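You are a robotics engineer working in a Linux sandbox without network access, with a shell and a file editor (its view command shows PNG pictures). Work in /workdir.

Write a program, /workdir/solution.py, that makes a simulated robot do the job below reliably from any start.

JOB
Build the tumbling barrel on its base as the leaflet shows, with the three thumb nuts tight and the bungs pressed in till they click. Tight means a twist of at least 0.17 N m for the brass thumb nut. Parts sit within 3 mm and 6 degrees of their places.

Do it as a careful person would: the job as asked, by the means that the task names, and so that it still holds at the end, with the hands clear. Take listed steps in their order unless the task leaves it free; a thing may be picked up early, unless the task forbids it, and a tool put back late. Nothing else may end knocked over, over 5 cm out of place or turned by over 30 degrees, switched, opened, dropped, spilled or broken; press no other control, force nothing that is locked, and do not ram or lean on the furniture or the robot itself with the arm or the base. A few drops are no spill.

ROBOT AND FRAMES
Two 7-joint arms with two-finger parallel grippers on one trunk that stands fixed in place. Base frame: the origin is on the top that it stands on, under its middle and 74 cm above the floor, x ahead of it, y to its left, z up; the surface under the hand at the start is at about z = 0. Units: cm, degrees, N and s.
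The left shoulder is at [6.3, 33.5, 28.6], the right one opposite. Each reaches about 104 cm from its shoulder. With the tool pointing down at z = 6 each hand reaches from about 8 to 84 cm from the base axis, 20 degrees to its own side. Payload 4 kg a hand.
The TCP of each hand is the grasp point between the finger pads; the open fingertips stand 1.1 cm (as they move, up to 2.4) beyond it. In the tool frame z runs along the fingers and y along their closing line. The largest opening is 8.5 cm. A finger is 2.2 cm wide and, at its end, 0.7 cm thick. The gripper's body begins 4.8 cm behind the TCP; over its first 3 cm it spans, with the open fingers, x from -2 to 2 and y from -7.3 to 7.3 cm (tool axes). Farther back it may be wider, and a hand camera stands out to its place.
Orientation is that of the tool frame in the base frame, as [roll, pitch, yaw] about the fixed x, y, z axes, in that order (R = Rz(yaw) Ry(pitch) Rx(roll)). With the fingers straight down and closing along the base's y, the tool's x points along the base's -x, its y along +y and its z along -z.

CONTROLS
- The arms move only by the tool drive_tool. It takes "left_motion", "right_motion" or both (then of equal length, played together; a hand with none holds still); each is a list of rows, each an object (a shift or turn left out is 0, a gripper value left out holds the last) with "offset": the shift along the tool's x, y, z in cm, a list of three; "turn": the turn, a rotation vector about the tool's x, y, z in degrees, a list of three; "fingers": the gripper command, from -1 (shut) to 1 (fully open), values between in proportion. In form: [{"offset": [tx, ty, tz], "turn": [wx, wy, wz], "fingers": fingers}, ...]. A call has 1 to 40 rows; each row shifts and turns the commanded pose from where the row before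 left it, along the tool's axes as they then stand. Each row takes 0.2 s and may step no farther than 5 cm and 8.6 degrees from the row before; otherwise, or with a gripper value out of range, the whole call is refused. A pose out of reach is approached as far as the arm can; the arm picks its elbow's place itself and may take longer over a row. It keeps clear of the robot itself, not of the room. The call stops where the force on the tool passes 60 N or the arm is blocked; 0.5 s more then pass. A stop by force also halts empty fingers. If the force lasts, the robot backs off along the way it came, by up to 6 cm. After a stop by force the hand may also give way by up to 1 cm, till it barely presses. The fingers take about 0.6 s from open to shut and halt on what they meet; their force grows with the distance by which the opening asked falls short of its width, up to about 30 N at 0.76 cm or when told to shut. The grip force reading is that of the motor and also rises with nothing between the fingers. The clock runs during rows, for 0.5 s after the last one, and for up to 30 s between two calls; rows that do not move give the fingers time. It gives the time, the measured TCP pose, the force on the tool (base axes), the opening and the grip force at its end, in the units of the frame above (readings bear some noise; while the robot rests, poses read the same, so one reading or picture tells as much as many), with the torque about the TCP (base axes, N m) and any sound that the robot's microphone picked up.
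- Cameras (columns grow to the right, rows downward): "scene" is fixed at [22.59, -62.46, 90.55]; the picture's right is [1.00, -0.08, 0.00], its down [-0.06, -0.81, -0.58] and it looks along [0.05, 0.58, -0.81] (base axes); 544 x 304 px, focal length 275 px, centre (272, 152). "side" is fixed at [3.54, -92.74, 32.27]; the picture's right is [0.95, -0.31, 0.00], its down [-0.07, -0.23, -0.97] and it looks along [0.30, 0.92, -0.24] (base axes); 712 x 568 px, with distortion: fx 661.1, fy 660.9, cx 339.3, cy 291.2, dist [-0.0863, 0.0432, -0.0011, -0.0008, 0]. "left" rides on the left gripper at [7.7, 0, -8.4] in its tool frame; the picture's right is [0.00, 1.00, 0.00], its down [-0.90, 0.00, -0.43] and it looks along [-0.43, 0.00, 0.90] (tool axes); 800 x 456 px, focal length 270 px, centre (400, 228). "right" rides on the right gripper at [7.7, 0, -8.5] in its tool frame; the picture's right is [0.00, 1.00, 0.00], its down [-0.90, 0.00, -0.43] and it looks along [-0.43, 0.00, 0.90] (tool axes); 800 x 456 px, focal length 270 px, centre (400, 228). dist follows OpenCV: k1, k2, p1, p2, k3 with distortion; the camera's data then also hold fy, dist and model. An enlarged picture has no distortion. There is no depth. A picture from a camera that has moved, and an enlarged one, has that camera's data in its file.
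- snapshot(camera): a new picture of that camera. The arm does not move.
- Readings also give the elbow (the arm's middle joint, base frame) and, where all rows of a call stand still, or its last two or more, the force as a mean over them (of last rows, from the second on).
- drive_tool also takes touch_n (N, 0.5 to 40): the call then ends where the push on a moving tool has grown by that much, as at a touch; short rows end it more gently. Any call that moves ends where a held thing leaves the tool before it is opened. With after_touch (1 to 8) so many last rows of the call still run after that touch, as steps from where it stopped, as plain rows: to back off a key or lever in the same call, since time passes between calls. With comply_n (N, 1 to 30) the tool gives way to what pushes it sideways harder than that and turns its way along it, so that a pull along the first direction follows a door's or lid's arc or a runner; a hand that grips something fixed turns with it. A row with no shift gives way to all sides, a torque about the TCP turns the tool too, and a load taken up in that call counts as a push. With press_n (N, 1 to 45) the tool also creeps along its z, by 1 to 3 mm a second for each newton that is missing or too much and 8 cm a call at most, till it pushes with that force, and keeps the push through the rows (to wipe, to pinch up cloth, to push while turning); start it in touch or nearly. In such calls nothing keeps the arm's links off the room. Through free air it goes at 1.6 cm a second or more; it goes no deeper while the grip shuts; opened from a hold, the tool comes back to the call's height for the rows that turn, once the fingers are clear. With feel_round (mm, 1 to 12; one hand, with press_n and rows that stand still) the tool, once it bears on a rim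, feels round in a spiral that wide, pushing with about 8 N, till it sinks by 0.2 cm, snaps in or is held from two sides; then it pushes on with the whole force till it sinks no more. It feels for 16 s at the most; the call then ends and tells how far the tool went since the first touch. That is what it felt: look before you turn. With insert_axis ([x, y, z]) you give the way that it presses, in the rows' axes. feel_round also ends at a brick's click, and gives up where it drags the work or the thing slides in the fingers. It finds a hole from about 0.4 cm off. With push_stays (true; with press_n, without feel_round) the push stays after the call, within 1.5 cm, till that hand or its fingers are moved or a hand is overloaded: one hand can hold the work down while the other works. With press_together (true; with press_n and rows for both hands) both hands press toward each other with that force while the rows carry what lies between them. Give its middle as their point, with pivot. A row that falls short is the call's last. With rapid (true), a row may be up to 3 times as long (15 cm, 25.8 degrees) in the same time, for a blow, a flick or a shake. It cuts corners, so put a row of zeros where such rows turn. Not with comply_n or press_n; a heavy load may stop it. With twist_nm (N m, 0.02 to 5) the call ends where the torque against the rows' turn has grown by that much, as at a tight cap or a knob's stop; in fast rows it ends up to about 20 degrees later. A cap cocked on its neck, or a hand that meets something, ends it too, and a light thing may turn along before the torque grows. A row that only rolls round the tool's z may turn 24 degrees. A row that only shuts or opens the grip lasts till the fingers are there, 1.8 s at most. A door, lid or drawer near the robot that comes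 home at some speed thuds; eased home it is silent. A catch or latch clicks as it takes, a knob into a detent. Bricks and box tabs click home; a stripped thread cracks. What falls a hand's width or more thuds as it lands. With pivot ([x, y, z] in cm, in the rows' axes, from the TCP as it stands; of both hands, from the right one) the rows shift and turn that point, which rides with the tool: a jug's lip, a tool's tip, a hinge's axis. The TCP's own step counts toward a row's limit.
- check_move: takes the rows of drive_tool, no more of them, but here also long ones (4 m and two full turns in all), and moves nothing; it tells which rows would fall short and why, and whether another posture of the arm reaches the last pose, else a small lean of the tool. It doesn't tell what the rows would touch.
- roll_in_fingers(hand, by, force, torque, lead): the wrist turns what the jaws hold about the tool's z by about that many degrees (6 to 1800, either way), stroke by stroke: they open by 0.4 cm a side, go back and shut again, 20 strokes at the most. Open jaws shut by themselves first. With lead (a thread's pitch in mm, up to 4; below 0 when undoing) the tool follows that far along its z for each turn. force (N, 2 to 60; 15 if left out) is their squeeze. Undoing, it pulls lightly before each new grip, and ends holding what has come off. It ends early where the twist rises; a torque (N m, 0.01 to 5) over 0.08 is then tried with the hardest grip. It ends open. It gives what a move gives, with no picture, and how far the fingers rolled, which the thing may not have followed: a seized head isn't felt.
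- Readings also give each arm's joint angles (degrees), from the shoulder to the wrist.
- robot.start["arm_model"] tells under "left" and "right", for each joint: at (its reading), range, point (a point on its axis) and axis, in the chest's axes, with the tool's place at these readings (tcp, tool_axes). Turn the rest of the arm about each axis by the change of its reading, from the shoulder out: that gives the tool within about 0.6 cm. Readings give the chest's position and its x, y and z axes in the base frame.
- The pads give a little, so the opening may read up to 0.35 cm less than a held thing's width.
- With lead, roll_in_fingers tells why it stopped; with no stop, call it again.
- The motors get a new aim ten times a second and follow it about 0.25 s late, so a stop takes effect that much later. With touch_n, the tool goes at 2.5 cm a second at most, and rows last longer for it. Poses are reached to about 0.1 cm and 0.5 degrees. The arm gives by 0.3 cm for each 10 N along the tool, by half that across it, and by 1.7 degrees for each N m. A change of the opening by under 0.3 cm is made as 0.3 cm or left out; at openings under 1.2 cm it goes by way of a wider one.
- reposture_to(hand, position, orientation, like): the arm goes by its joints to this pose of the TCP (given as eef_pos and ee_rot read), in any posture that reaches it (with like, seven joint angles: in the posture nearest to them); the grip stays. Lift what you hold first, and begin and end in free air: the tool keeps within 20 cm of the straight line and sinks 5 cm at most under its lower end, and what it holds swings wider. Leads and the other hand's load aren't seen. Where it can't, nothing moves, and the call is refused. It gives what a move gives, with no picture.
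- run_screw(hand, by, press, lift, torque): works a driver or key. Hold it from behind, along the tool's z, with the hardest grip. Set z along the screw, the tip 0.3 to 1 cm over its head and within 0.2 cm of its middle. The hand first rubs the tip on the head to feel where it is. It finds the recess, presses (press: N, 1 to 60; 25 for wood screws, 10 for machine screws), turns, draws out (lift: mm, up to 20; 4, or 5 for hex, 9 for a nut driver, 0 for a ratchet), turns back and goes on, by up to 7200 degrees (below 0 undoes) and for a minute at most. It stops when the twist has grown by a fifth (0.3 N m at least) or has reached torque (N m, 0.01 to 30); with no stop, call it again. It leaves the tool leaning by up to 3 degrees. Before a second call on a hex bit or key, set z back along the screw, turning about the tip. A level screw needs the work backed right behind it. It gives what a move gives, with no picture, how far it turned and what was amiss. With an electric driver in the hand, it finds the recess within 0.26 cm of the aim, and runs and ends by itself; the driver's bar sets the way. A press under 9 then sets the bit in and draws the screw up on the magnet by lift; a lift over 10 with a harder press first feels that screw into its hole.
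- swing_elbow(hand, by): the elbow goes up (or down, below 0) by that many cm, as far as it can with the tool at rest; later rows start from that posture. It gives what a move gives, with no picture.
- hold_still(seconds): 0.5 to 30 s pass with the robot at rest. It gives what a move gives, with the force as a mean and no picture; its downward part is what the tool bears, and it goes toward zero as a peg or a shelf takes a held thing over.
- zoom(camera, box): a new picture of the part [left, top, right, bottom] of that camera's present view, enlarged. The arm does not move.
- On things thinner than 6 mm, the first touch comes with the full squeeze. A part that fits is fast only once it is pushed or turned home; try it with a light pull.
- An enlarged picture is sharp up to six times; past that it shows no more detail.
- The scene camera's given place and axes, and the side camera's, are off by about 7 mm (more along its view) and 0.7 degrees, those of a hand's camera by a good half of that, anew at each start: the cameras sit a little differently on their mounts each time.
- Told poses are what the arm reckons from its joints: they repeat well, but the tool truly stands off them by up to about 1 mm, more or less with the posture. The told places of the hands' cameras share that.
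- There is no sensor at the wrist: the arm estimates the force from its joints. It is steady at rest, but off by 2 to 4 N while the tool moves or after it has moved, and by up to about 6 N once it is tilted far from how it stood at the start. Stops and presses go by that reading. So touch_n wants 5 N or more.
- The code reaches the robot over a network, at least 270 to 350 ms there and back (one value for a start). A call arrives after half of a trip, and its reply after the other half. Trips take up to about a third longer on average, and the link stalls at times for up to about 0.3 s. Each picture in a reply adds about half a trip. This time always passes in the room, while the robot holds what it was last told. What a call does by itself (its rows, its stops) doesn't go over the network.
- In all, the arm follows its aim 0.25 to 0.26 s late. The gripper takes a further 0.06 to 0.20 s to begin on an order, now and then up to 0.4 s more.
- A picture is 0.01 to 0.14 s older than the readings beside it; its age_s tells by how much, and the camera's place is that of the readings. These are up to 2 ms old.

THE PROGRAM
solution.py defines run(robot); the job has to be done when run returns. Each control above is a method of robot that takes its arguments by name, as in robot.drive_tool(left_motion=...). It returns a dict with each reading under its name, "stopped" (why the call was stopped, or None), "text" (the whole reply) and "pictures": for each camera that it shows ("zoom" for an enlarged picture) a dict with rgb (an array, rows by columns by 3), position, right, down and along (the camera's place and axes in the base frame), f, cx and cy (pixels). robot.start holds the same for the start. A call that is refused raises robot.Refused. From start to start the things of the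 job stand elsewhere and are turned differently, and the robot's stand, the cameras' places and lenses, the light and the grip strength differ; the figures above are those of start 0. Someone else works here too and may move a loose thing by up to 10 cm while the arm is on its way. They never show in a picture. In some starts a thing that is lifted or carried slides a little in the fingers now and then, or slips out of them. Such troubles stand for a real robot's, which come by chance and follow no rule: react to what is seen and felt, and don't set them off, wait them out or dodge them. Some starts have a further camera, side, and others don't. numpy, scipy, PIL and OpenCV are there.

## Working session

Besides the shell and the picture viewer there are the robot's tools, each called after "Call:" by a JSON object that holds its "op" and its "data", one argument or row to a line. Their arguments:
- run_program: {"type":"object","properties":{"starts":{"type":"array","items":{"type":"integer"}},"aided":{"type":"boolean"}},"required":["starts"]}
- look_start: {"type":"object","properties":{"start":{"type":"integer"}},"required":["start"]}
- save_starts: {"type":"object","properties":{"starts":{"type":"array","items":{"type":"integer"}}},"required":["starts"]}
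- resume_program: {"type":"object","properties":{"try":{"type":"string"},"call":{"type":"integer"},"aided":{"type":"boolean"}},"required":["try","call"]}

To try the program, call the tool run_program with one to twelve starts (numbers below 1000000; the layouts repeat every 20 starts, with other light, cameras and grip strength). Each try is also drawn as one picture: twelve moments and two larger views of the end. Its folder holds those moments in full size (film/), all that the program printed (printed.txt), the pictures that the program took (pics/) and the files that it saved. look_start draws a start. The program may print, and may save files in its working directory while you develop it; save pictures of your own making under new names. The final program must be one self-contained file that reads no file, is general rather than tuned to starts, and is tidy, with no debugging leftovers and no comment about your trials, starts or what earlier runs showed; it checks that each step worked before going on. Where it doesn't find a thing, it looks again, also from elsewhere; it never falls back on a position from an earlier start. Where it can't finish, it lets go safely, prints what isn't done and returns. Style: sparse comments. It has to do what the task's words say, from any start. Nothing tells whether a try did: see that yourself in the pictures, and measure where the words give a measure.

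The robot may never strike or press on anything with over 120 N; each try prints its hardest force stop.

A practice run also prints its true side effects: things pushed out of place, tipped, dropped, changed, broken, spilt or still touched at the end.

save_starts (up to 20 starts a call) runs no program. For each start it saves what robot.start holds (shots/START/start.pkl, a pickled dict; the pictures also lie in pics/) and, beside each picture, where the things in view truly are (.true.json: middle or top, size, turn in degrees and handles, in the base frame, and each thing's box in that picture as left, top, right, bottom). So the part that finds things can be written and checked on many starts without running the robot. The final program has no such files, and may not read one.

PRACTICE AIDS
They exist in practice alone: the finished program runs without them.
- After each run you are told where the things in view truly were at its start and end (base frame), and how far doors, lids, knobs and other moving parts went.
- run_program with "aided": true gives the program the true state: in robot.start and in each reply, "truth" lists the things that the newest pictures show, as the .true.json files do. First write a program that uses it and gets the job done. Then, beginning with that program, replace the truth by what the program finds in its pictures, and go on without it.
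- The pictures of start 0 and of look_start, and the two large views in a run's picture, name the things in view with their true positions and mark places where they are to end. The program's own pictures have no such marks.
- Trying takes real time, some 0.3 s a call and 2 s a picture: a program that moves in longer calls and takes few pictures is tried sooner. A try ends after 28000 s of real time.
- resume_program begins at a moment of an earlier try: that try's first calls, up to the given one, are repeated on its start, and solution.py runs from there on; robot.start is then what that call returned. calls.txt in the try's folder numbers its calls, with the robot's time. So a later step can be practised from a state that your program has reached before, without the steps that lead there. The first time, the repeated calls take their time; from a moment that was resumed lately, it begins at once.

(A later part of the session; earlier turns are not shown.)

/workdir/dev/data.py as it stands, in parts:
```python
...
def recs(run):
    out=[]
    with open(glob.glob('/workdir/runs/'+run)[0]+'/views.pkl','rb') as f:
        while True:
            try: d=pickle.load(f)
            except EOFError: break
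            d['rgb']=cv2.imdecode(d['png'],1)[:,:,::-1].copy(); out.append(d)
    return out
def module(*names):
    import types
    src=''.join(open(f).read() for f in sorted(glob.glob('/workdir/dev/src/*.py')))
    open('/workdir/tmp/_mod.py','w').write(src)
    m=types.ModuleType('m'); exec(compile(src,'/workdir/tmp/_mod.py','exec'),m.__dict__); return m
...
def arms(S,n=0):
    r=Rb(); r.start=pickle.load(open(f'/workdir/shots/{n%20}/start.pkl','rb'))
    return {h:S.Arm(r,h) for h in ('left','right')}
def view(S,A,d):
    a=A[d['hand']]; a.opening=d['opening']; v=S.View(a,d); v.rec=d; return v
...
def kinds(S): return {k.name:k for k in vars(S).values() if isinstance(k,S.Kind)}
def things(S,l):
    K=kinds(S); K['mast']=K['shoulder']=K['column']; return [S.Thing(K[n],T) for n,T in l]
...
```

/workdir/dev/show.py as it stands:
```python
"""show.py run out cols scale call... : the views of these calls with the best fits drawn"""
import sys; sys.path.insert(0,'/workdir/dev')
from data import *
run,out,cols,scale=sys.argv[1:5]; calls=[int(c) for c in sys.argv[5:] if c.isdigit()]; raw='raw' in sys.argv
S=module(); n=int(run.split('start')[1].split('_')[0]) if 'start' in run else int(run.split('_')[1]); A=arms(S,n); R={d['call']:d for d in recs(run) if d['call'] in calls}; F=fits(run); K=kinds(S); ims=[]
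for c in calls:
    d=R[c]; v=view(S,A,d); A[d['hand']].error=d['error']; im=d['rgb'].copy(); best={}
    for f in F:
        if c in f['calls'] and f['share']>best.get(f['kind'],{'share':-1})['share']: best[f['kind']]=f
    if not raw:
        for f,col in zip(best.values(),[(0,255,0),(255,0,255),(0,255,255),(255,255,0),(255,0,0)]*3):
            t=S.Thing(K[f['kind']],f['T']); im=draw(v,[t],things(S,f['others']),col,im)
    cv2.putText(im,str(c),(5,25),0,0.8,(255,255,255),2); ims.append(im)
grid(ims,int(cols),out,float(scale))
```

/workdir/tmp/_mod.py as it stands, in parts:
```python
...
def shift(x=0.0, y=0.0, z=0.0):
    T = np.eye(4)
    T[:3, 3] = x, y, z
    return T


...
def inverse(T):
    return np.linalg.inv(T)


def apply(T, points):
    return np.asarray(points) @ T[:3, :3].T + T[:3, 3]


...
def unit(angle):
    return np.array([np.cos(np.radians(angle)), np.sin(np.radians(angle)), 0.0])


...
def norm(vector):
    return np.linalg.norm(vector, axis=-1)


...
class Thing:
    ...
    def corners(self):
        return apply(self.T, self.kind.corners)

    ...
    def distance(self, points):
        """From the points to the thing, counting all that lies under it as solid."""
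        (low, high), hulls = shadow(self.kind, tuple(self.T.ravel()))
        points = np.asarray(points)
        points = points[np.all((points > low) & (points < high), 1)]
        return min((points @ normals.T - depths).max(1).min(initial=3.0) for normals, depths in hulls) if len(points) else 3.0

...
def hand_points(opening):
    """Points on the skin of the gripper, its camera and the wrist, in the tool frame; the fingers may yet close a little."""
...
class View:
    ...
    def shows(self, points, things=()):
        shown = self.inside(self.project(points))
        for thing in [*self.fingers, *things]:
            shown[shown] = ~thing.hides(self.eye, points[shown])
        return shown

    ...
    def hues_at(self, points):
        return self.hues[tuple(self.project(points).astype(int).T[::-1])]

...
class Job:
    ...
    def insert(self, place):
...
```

View /workdir/tmp/a.png

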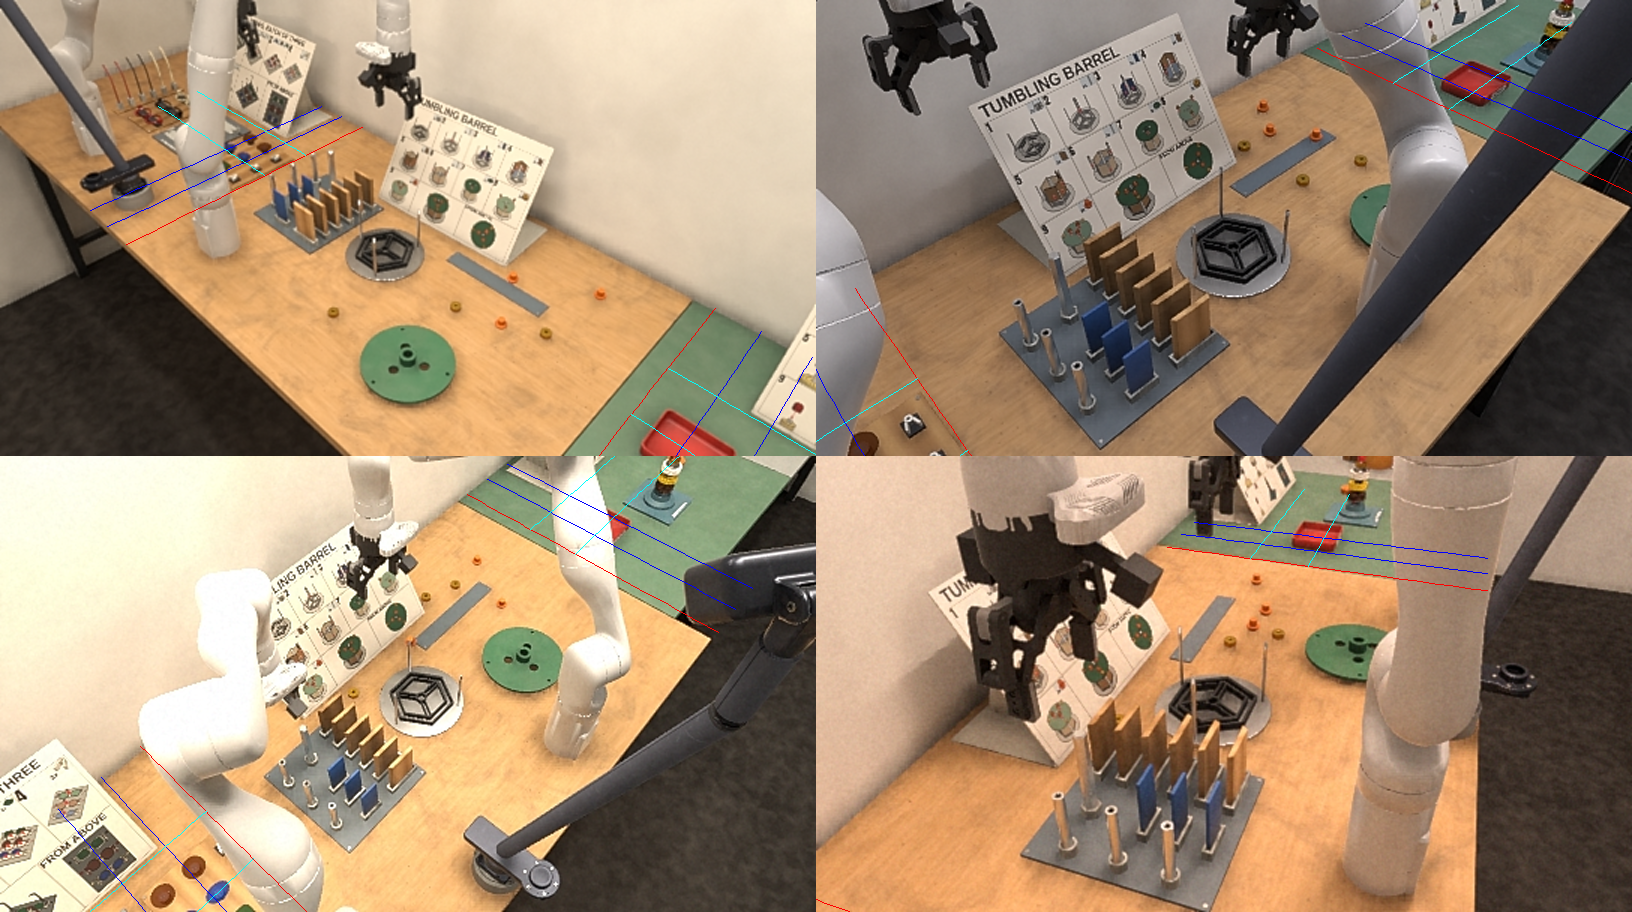

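```bash
cd /workdir && python3 dev/show.py 032_start88 b.png 2 0.66 406 401 raw; python3 dev/show.py 032_start80 c.png 2 0.66 465 469 raw;  python3 dev/show.py 032_start86 d.png 2 0.66 617 619;  python3 dev/show.py 032_start87 e.png 2 0.66 64 66; python3 - <<'EOF'
import cv2,numpy as np
I=[cv2.imread(f'/workdir/tmp/{c}.png') for c in 'bcde']; cv2.imwrite('/workdir/tmp/a.png',np.vstack(I))
EOF
grep -v '^  #' runs/032_start88/log.txt | cut -c1-190 | grep  'DROPPED\|!!!\|> restage\|> take\|best.*examine' | tail -12
```

```text
> take stave [33.58  8.01  0.55] yaw -89.9 lean 0.0 left [ 0.    0.   10.93] yaw 0.0 lean 180.0  cpu 169
> take stave [29.58  8.    0.55] yaw -89.9 lean 0.0 left [-0.   -0.   10.93] yaw 180.0 lean 180.0  cpu 173
> take stave [25.58  8.    0.55] yaw -89.9 lean 0.0 left [-0.   -0.   10.93] yaw 180.0 lean 180.0  cpu 177
> take stave [21.58  7.99  0.55] yaw -89.9 lean 0.0 left [ 0.    0.   10.93] yaw 0.0 lean 180.0  cpu 181
DROPPED stave row 9 of 13
!!! insert Setback it slipped out of the fingers
    best [721, 723] examine stave 0.71 [0.52 0.71] [ 49.29 -11.87   3.63] yaw -1.3 lean 89.8 moved [ 0.39  0.16 -0.72] 
> restage stave [ 49.29 -11.87   3.63] yaw -1.3 lean 89.8 [ 34.42 -14.83   0.8 ] yaw -149.8 lean 0.0 cpu 187
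  -> restage False cpu 188
> restage stave [ 49.29 -11.87   3.63] yaw -1.3 lean 89.8 [ 34.42 -14.83   0.8 ] yaw -149.8 lean 0.0 cpu 188
  -> restage False cpu 189
!!! mount Trouble no stave is within reach
```

View /workdir/tmp/a.png

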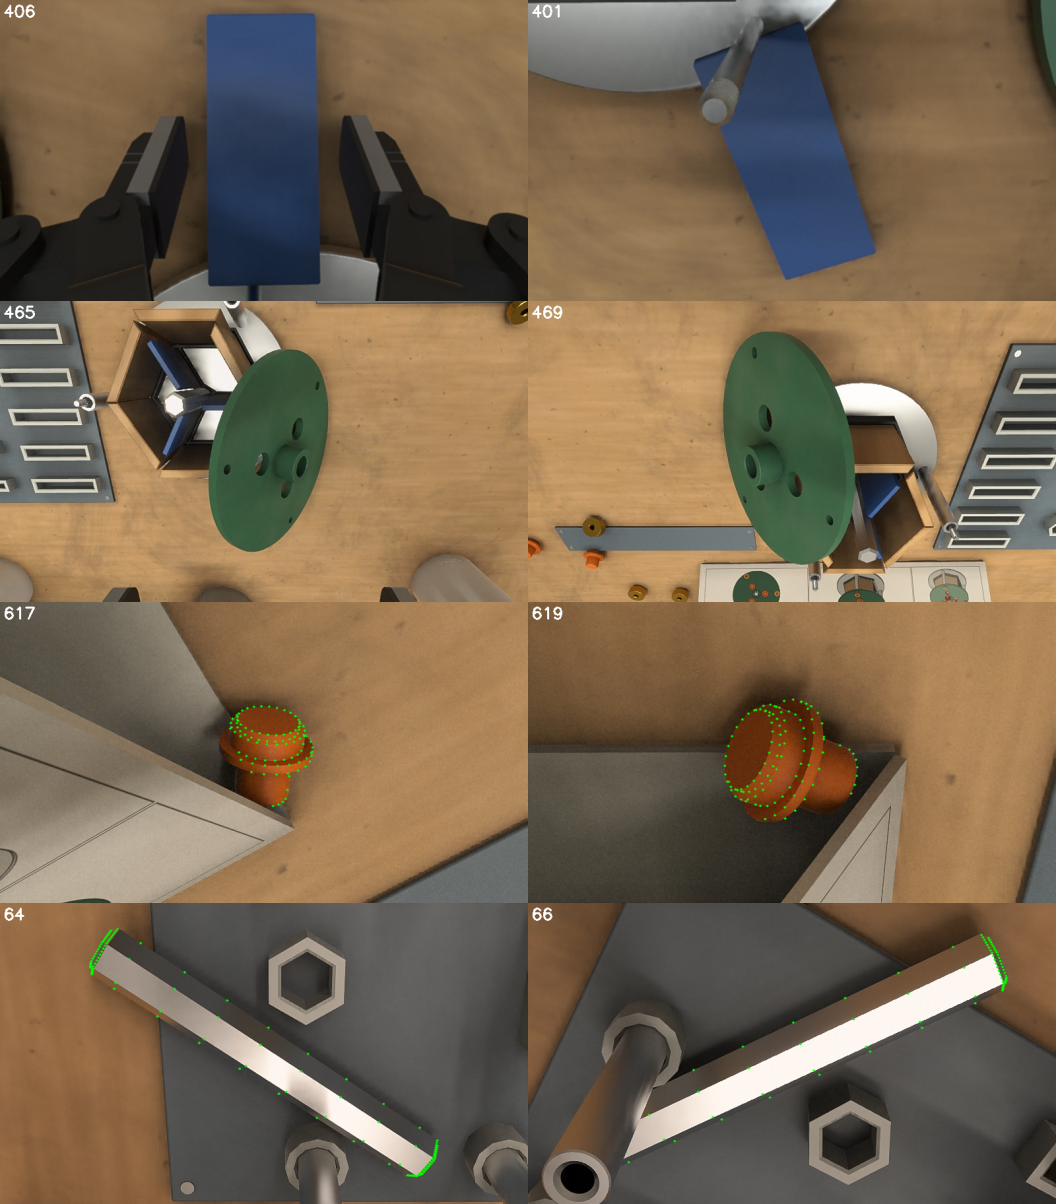

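```bash
cd /workdir && cat > dev/h1.py <<'EOF'
import sys; sys.path.insert(0,'/workdir/dev')
from data import *
S=module()
def pose(p,r):
    T=S.shift(*p); T[:3,:3]=S.Rotation.from_euler('xyz',r,degrees=True).as_matrix(); return T
for run,call,p,r in (('032_start88',406,[19.29,-15.49,4.09],[179,-23,-161.4]),('032_start88',391,[21.2,-14.86,8.51],[179,-24.1,-161.3]),('032_start87',66,[41.31,13,9.85],[-178.4,27.9,-33.1])):
    d=next(d for d in recs(run) if d['call']==call); T=pose(p,r)
    W=things(S,d['world']['built'])+things(S,d['world']['loose'])
    print(run,call)
    for t in W:
        for s in t.kind.solids:
            if s.high>5:
                top=S.apply(S.inverse(T)@t.T,s.corners[len(s.corners)//2:].mean(0))
                if S.norm(top[:2])<11: print('  ',t.kind.name,'top in tool frame',top, 'dist',t.distance(S.apply(T,S.hand_points(5.08))))
EOF
python3 dev/h1.py
cat > dev/h2.py <<'EOF'
import sys; sys.path.insert(0,'/workdir/dev')
from data import *
S=module(); out={}
rng=np.random.default_rng(0)
for run in sorted(glob.glob('/workdir/runs/030_*')+glob.glob('/workdir/runs/032_*')):
    run=run.split('/')[-1]; n=int(run.split('start')[1]); A=arms(S,n)
    R=[d for d in recs(run) if d['world'] and d['wood'] is not None and len(d['world']['fixed'])>3 and len(d['world']['built'])<12]
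    for d in R[::6][:25]:
        A[d['hand']].error=d['error']; v=view(S,A,d); W=sum((things(S,d['world'][k]) for k in ('fixed','built','loose')),[])
        if d['load']: W.append(S.Thing(kinds(S)[d['load'][0]],d['T']@d['load'][1]))
        for t in W:
            if t.kind.name in ('axle','vane','stave','tube'):
                P=S.apply(t.T,np.c_[np.zeros((6,2)),np.linspace(.3,.85,6)*t.kind.height]); m=v.shows(P,[o for o in W if o is not t])
                out.setdefault(t.kind.name,[]).extend(v.hues_at(P[m])-d['wood'])
            if t.kind.name=='rack':
                P=S.apply(t.T,np.c_[rng.uniform(-12,12,20),rng.uniform(-4,18,20),np.full(20,.65)]); m=v.shows(P,W)
                out.setdefault('rack',[]).extend(v.hues_at(P[m])-d['wood'])
                P=S.apply(t.T,np.c_[rng.uniform(-22,12,20),rng.uniform(-30,25,20),np.full(20,.02)]); m=v.shows(P,W)
                out.setdefault('bench',[]).extend(v.hues_at(P[m])-d['wood'])
            if t.kind.name=='leaflet':
                P=S.apply(t.T,rng.uniform(2,28,(20,1))*S.unit(60)+.1*S.unit(150)+rng.uniform(-19,19,(20,1))*S.UP); m=v.shows(P,W)
                out.setdefault('leaflet',[]).extend(v.hues_at(P[m])-d['wood'])
            if t.kind.name=='base':
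                P=S.apply(t.T,[8*S.unit(a)+.85*S.UP for a in range(0,360,60)]); m=v.shows(P,W)
                out.setdefault('base',[]).extend(v.hues_at(P[m])-d['wood'])
    print(run,R[0]['wood'] if R else '')
for k,h in out.items():
    h=np.array(h); print(k,len(h),'rg',np.percentile(h[:,0],[2,10,50,90,98]),'gb',np.percentile(h[:,1],[2,10,50,90,98]),'sum',np.percentile(h.sum(1),[2,10,50,90,98]))
EOF
python3 dev/h2.py | tail -12
```

```text
032_start88 406
   base top in tool frame [-1.45 -0.26 -9.65] dist 0.11994476594558101
   axle top in tool frame [ -8.26   1.5  -14.95] dist 2.420956133624273
   axle top in tool frame [ -8.21   1.5  -15.09] dist 2.420956133624273
   vane top in tool frame [ -7.91   3.75 -10.36] dist 2.8203406747007302
   vane top in tool frame [-5.38  0.02  0.92] dist 0.8025771308737418
032_start88 391
   base top in tool frame [-1.24 -0.34 -4.82] dist 0.43049109459517165
   axle top in tool frame [ -7.95   1.41 -10.25] dist 2.105399819448653
   axle top in tool frame [ -7.88   1.41 -10.39] dist 2.105399819448653
   vane top in tool frame [-7.68  3.66 -5.66] dist 3.0
032_start87 66
   vane top in tool frame [-1.86  7.76  0.15] dist 2.1369647289788958
   tube top in tool frame [ 0.62 -2.43 -1.11] dist -0.5188630058951276
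   tube top in tool frame [-4.56  1.47  1.52] dist 2.333519169547726
032_start85 [0.29 0.31]
032_start86 [0.24 0.34]
032_start87 [0.31 0.37]
032_start88 [0.21 0.31]
rack 743 rg [-0.32 -0.31 -0.29 -0.26 -0.22] gb [-0.38 -0.37 -0.35 -0.32 -0.27] sum [-0.7  -0.67 -0.64 -0.59 -0.49]
bench 513 rg [-0.17 -0.02 -0.01  0.01  0.02] gb [-0.25 -0.02  0.01  0.03  0.05] sum [-0.42 -0.03  0.    0.03  0.05]
leaflet 219 rg [-0.56 -0.36 -0.19 -0.17  0.02] gb [-0.27 -0.26 -0.24 -0.07 -0.01] sum [-0.62 -0.51 -0.44 -0.38  0.04]
base 435 rg [-0.29 -0.26 -0.23 -0.21 -0.19] gb [-0.41 -0.35 -0.31 -0.28 -0.26] sum [-0.7  -0.61 -0.53 -0.49 -0.46]
axle 735 rg [-0.42 -0.31 -0.21 -0.05  0.01] gb [-0.62 -0.51 -0.3  -0.11 -0.  ] sum [-1.04 -0.81 -0.51 -0.16 -0.  ]
vane 1933 rg [-0.63 -0.57 -0.44 -0.28 -0.2 ] gb [-0.77 -0.74 -0.64 -0.49 -0.32] sum [-1.39 -1.3  -1.08 -0.77 -0.54]
stave 2938 rg [-0.12 -0.05  0.01  0.06  0.09] gb [-0.22 -0.12 -0.    0.09  0.14] sum [-0.33 -0.17  0.01  0.14  0.22]
tube 674 rg [-0.32 -0.31 -0.26 -0.05  0.01] gb [-0.39 -0.36 -0.32 -0.1   0.02] sum [-0.7  -0.67 -0.59 -0.15  0.03]
```

```bash
cd /workdir && grep ALL runs/032_start85/log.txt runs/032_start83/log.txt | cut -c1-420; awk '/^> take stave/{f=1} f{print} /-> restage True/{if(f)n++; if(n==2)exit}' runs/032_start83/log.txt | cut -c1-200 | sed "s/'hardest press of base, trunk or arm so far: .. N',\?//"
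```

```text
runs/032_start85/log.txt:ALL [('stave', [60.6, 29.9, 5.0], 0), ('stave', [35.3, -37.6, 0.4], 90), ('stave', [64.5, -38.0, 5.0], 0), ('stave', [44.5, -49.9, 5.0], 0), ('stave', [42.5, 18.0, 5.6], 0), ('stave', [46.5, 18.0, 5.6], 0), (' vane', [28.1, 12.0, 1.8], 108), (' vane', [33.7, 1.6, 5.7], 0), (' vane', [39.3, 1.6, 5.7], 0), (' axle', [36.5, 0.0, 7.8], 0), (' tube', [29.5, 34.4, 5.6], 0), (' tube', [36.5, 34.4, 5
runs/032_start83/log.txt:ALL [('stave', [35.6, -60.0, 5.0], 0), ('stave', [52.6, 15.2, 0.6], 88), ('stave', [55.5, -52.0, 5.0], 0), ('stave', [15.4, -56.1, 5.0], 0), ('stave', [37.5, 8.0, 5.6], 0), ('stave', [41.5, 8.0, 5.6], 0), (' vane', [34.3, -8.4, 5.7], 0), (' vane', [28.7, -8.5, 5.7], 1), (' vane', [26.9, 5.0, 2.1], 90), (' axle', [31.5, -10.0, 7.8], 0), (' tube', [24.5, 24.4, 5.6], 0), (' tube', [31.5, 24.4, 5
> take stave [25.5   7.97  0.56] yaw -90.0 lean 0.0 left [-0.    0.    9.24] yaw 90.0 lean 180.0   cpu 37
  #144 354 l drive 29  [25.49  8.12 15.5 ] [-179.9    0.1    0.1] F [ 2.3 -0.1 -2. ] op 7.8 q [ 89  17  47 124 -18  46 -32]  
    fit [145] take stave 0.37 [25.49  7.85  0.56] yaw -89.8 lean 0.0 moved [-0.01 -0.12 -0.  ] ERR [ 0.39 -0.15 -0.04] tilt 5
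  #146 358 l drive 13 {'touch_n': 10} [25.57  7.81  9.85] [-179.8    0.1    0. ] F [-0.2 -0.6 -0.7] op 7.8 q [ 83  25  41 128 -28  36 -22]  
    fit [147] take stave 0.42 [25.5   7.76  0.56] yaw -89.7 lean 0.0 moved [ 0.02 -0.09  0.  ] ERR [ 0.4  -0.24 -0.04] tilt 5
  #148 361 l drive 1  [25.58  7.86  9.89] [-179.9    0.2   -0.1] F [0.5 1.5 3.2] op 6.84 q [ 83  25  41 128 -28  36 -21]  
  #149 363 l drive 4  [25.61  7.85 12.31] [-179.8    0.2   -0.1] F [-1.2 -1.1 -2.1] op 6.84 q [ 86  22  44 126 -24  40 -26]  
> put_down  cpu 37
  #150 368 l drive 19  [55.54 20.18 17.11] [179.9   0.1  60. ] F [-0.7 -0.7 -0.5] op 6.84 q [ 45  43  54  86 -36  70 -45]  
    best [151] put_down stave 0.47 [0.47 0.32 0.51] [55.54 20.07  7.98] yaw -29.9 lean 0.3 moved [-0.    0.    0.07] ERR [0.12 0.26 0.08] tilt 5
  #152 373 l drive 16 {'touch_n': 6} [55.45 20.02  9.96] [-179.8    0.2   60. ] F [ 1.2  1.  -1.8] op 6.84 q [ 44  48  51  91 -41  62 -41]  
    best [153] put_down stave 0.46 [0.46 0.35 0.47] [55.38 19.98  0.66] yaw -29.9 lean 0.5 moved [-0.02 -0.03 -0.02] ERR [ 0.2   0.31 -0.04] tilt 5
  #154 375 l drive 4 {'touch_n': 6} [55.58 20.08  9.31] [-179.9    0.1   60. ] F [ 0.3  1.6 -2.4] op 6.84 q [ 43  49  51  91 -42  61 -41] ['stopped in row 4 (left hand): the force on the tool changed 
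  #155 377 l drive 1  [55.55 19.96  9.3 ] [-179.9    0.1   60. ] F [ 0.   0.4 -1. ] op 7.56 q [ 43  49  51  91 -42  61 -41]  
  #156 378 l drive 3  [55.53 19.96 11.29] [-179.9    0.1   60. ] F [ 0.1  0.1 -1.8] op 7.56 q [ 44  47  52  90 -40  63 -42]  
  #157 380 l drive 3  [55.55 19.94 22.02] [-179.9    0.    60. ] F [ 0.7 -0.5 -0.9] op 7.56 q [ 46  40  57  81 -33  77 -48]  
  #158 381 l drive 2  [55.52 19.99 27.01] [-179.8   -0.1   60. ] F [ 1.4 -1.9 -0.5] op 7.56 q [ 45  37  57  75 -31  84 -50]  
  #159 384 l repos 0  [55.52 19.94 26.96] [-179.8    0.1   60.1] F [-0.3 -0.3 -1.9] op 7.56 q [ 15  30   1  74  -1  77 -74]  
  -> restage True cpu 38
> restage vane [27.13  9.86  2.26] yaw -180.0 lean 90.0 [ 31.45 -13.29   0.8 ] yaw -89.9 lean 0.0 cpu 38
  -> restage False cpu 39
> restage stave [29.5   7.97  0.56] yaw -90.0 lean 0.0 cpu 39
> take stave [29.5   7.97  0.56] yaw -90.0 lean 0.0 right [-0.    0.    9.24] yaw 90.0 lean 180.0   cpu 40
  #160 390 l drive 17  [31.19 69.02 35.63] [-180.     0.1   55.2] F [-0.1  0.2 -0.9] op 7.56 q [-46  17  14  77  -4  86   4]  
  #161 396 r drive 24  [29.48  8.04 15.58] [179.9  -0.2   0. ] F [ 1.  -0.2  4.8] op 7.8 q [ 59  31  -1  94   1  55 -61]  
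    fit [162] take stave 0.85 [29.57  8.02  0.57] yaw -89.6 lean 0.0 moved [0.07 0.05 0.01] ERR [ 0.07  0.02 -0.03] tilt 0
  #163 401 r drive 13 {'touch_n': 10} [29.58  8.05  9.85] [179.9  -0.1   0.5] F [0.7 2.1 2.2] op 7.8 q [ 60  36   0  98   0  46 -60]  
    fit [164] take stave 0.88 [29.6   8.    0.58] yaw -89.6 lean 0.1 moved [ 0.03 -0.02  0.02] ERR [ 0.09 -0.   -0.02] tilt 0
  #165 403 r drive 1  [29.58  8.05  9.86] [179.9  -0.2   0.5] F [1.2 2.6 2.2] op 6.84 q [ 60  36   0  98   0  46 -60]  
  #166 405 r drive 4  [29.56  8.02 12.36] [180.   -0.2   0.5] F [0.7 2.3 3.1] op 6.84 q [ 60  34   0  97   0  50 -60]  
> put_down  cpu 41
  #167 412 r drive 24  [ 55.43 -52.02  25.35] [-179.6    0.1  -90. ] F [0.9 1.5 3.6] op 6.84 q [ -3  34  33  73 -19  77 -55]  
    best [168] put_down stave 0.67 [0.67 0.49 0.7 ] [ 55.51 -51.83  16.12] yaw -179.9 lean 1.2 moved [-0.    0.14 -0.01] ERR [ 0.07 -0.02  0.02] tilt 1
  #169 420 r drive 32 {'touch_n': 6} [ 55.48 -51.94   9.84] [179.6  -0.9 -90. ] F [0.1 2.7 4.1] op 6.84 q [ -4  44  29  86 -23  56 -51]  
    best [170] put_down stave 0.77 [0.77 0.76 0.77] [ 55.42 -52.05   0.61] yaw 180.0 lean 0.7 moved [ 0.01  0.05 -0.03] ERR [ 0.04 -0.1   0.01] tilt 1
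  #171 423 r drive 4 {'touch_n': 6} [ 55.56 -52.06   9.26] [179.9  -0.5 -90. ] F [0.6 1.5 4.5] op 6.84 q [ -4  44  29  87 -24  55 -50] ['stopped in row 4 (right hand): the force on the tool changed by
  #172 424 r drive 1  [ 55.56 -52.06   9.25] [179.9  -0.5 -90. ] F [0.7 1.4 3.8] op 7.56 q [ -4  44  29  87 -24  55 -50]  
  #173 426 r drive 3  [ 55.54 -52.03  11.25] [-180.    -0.5  -90. ] F [-1.5  1.8  1.6] op 7.56 q [ -4  43  29  86 -23  57 -51]  
  #174 427 r drive 3  [ 55.49 -52.01  21.97] [179.9  -0.6 -90. ] F [0.7 0.9 2.4] op 7.56 q [ -3  36  32  77 -18  72 -55]  
  -> restage True cpu 42
```

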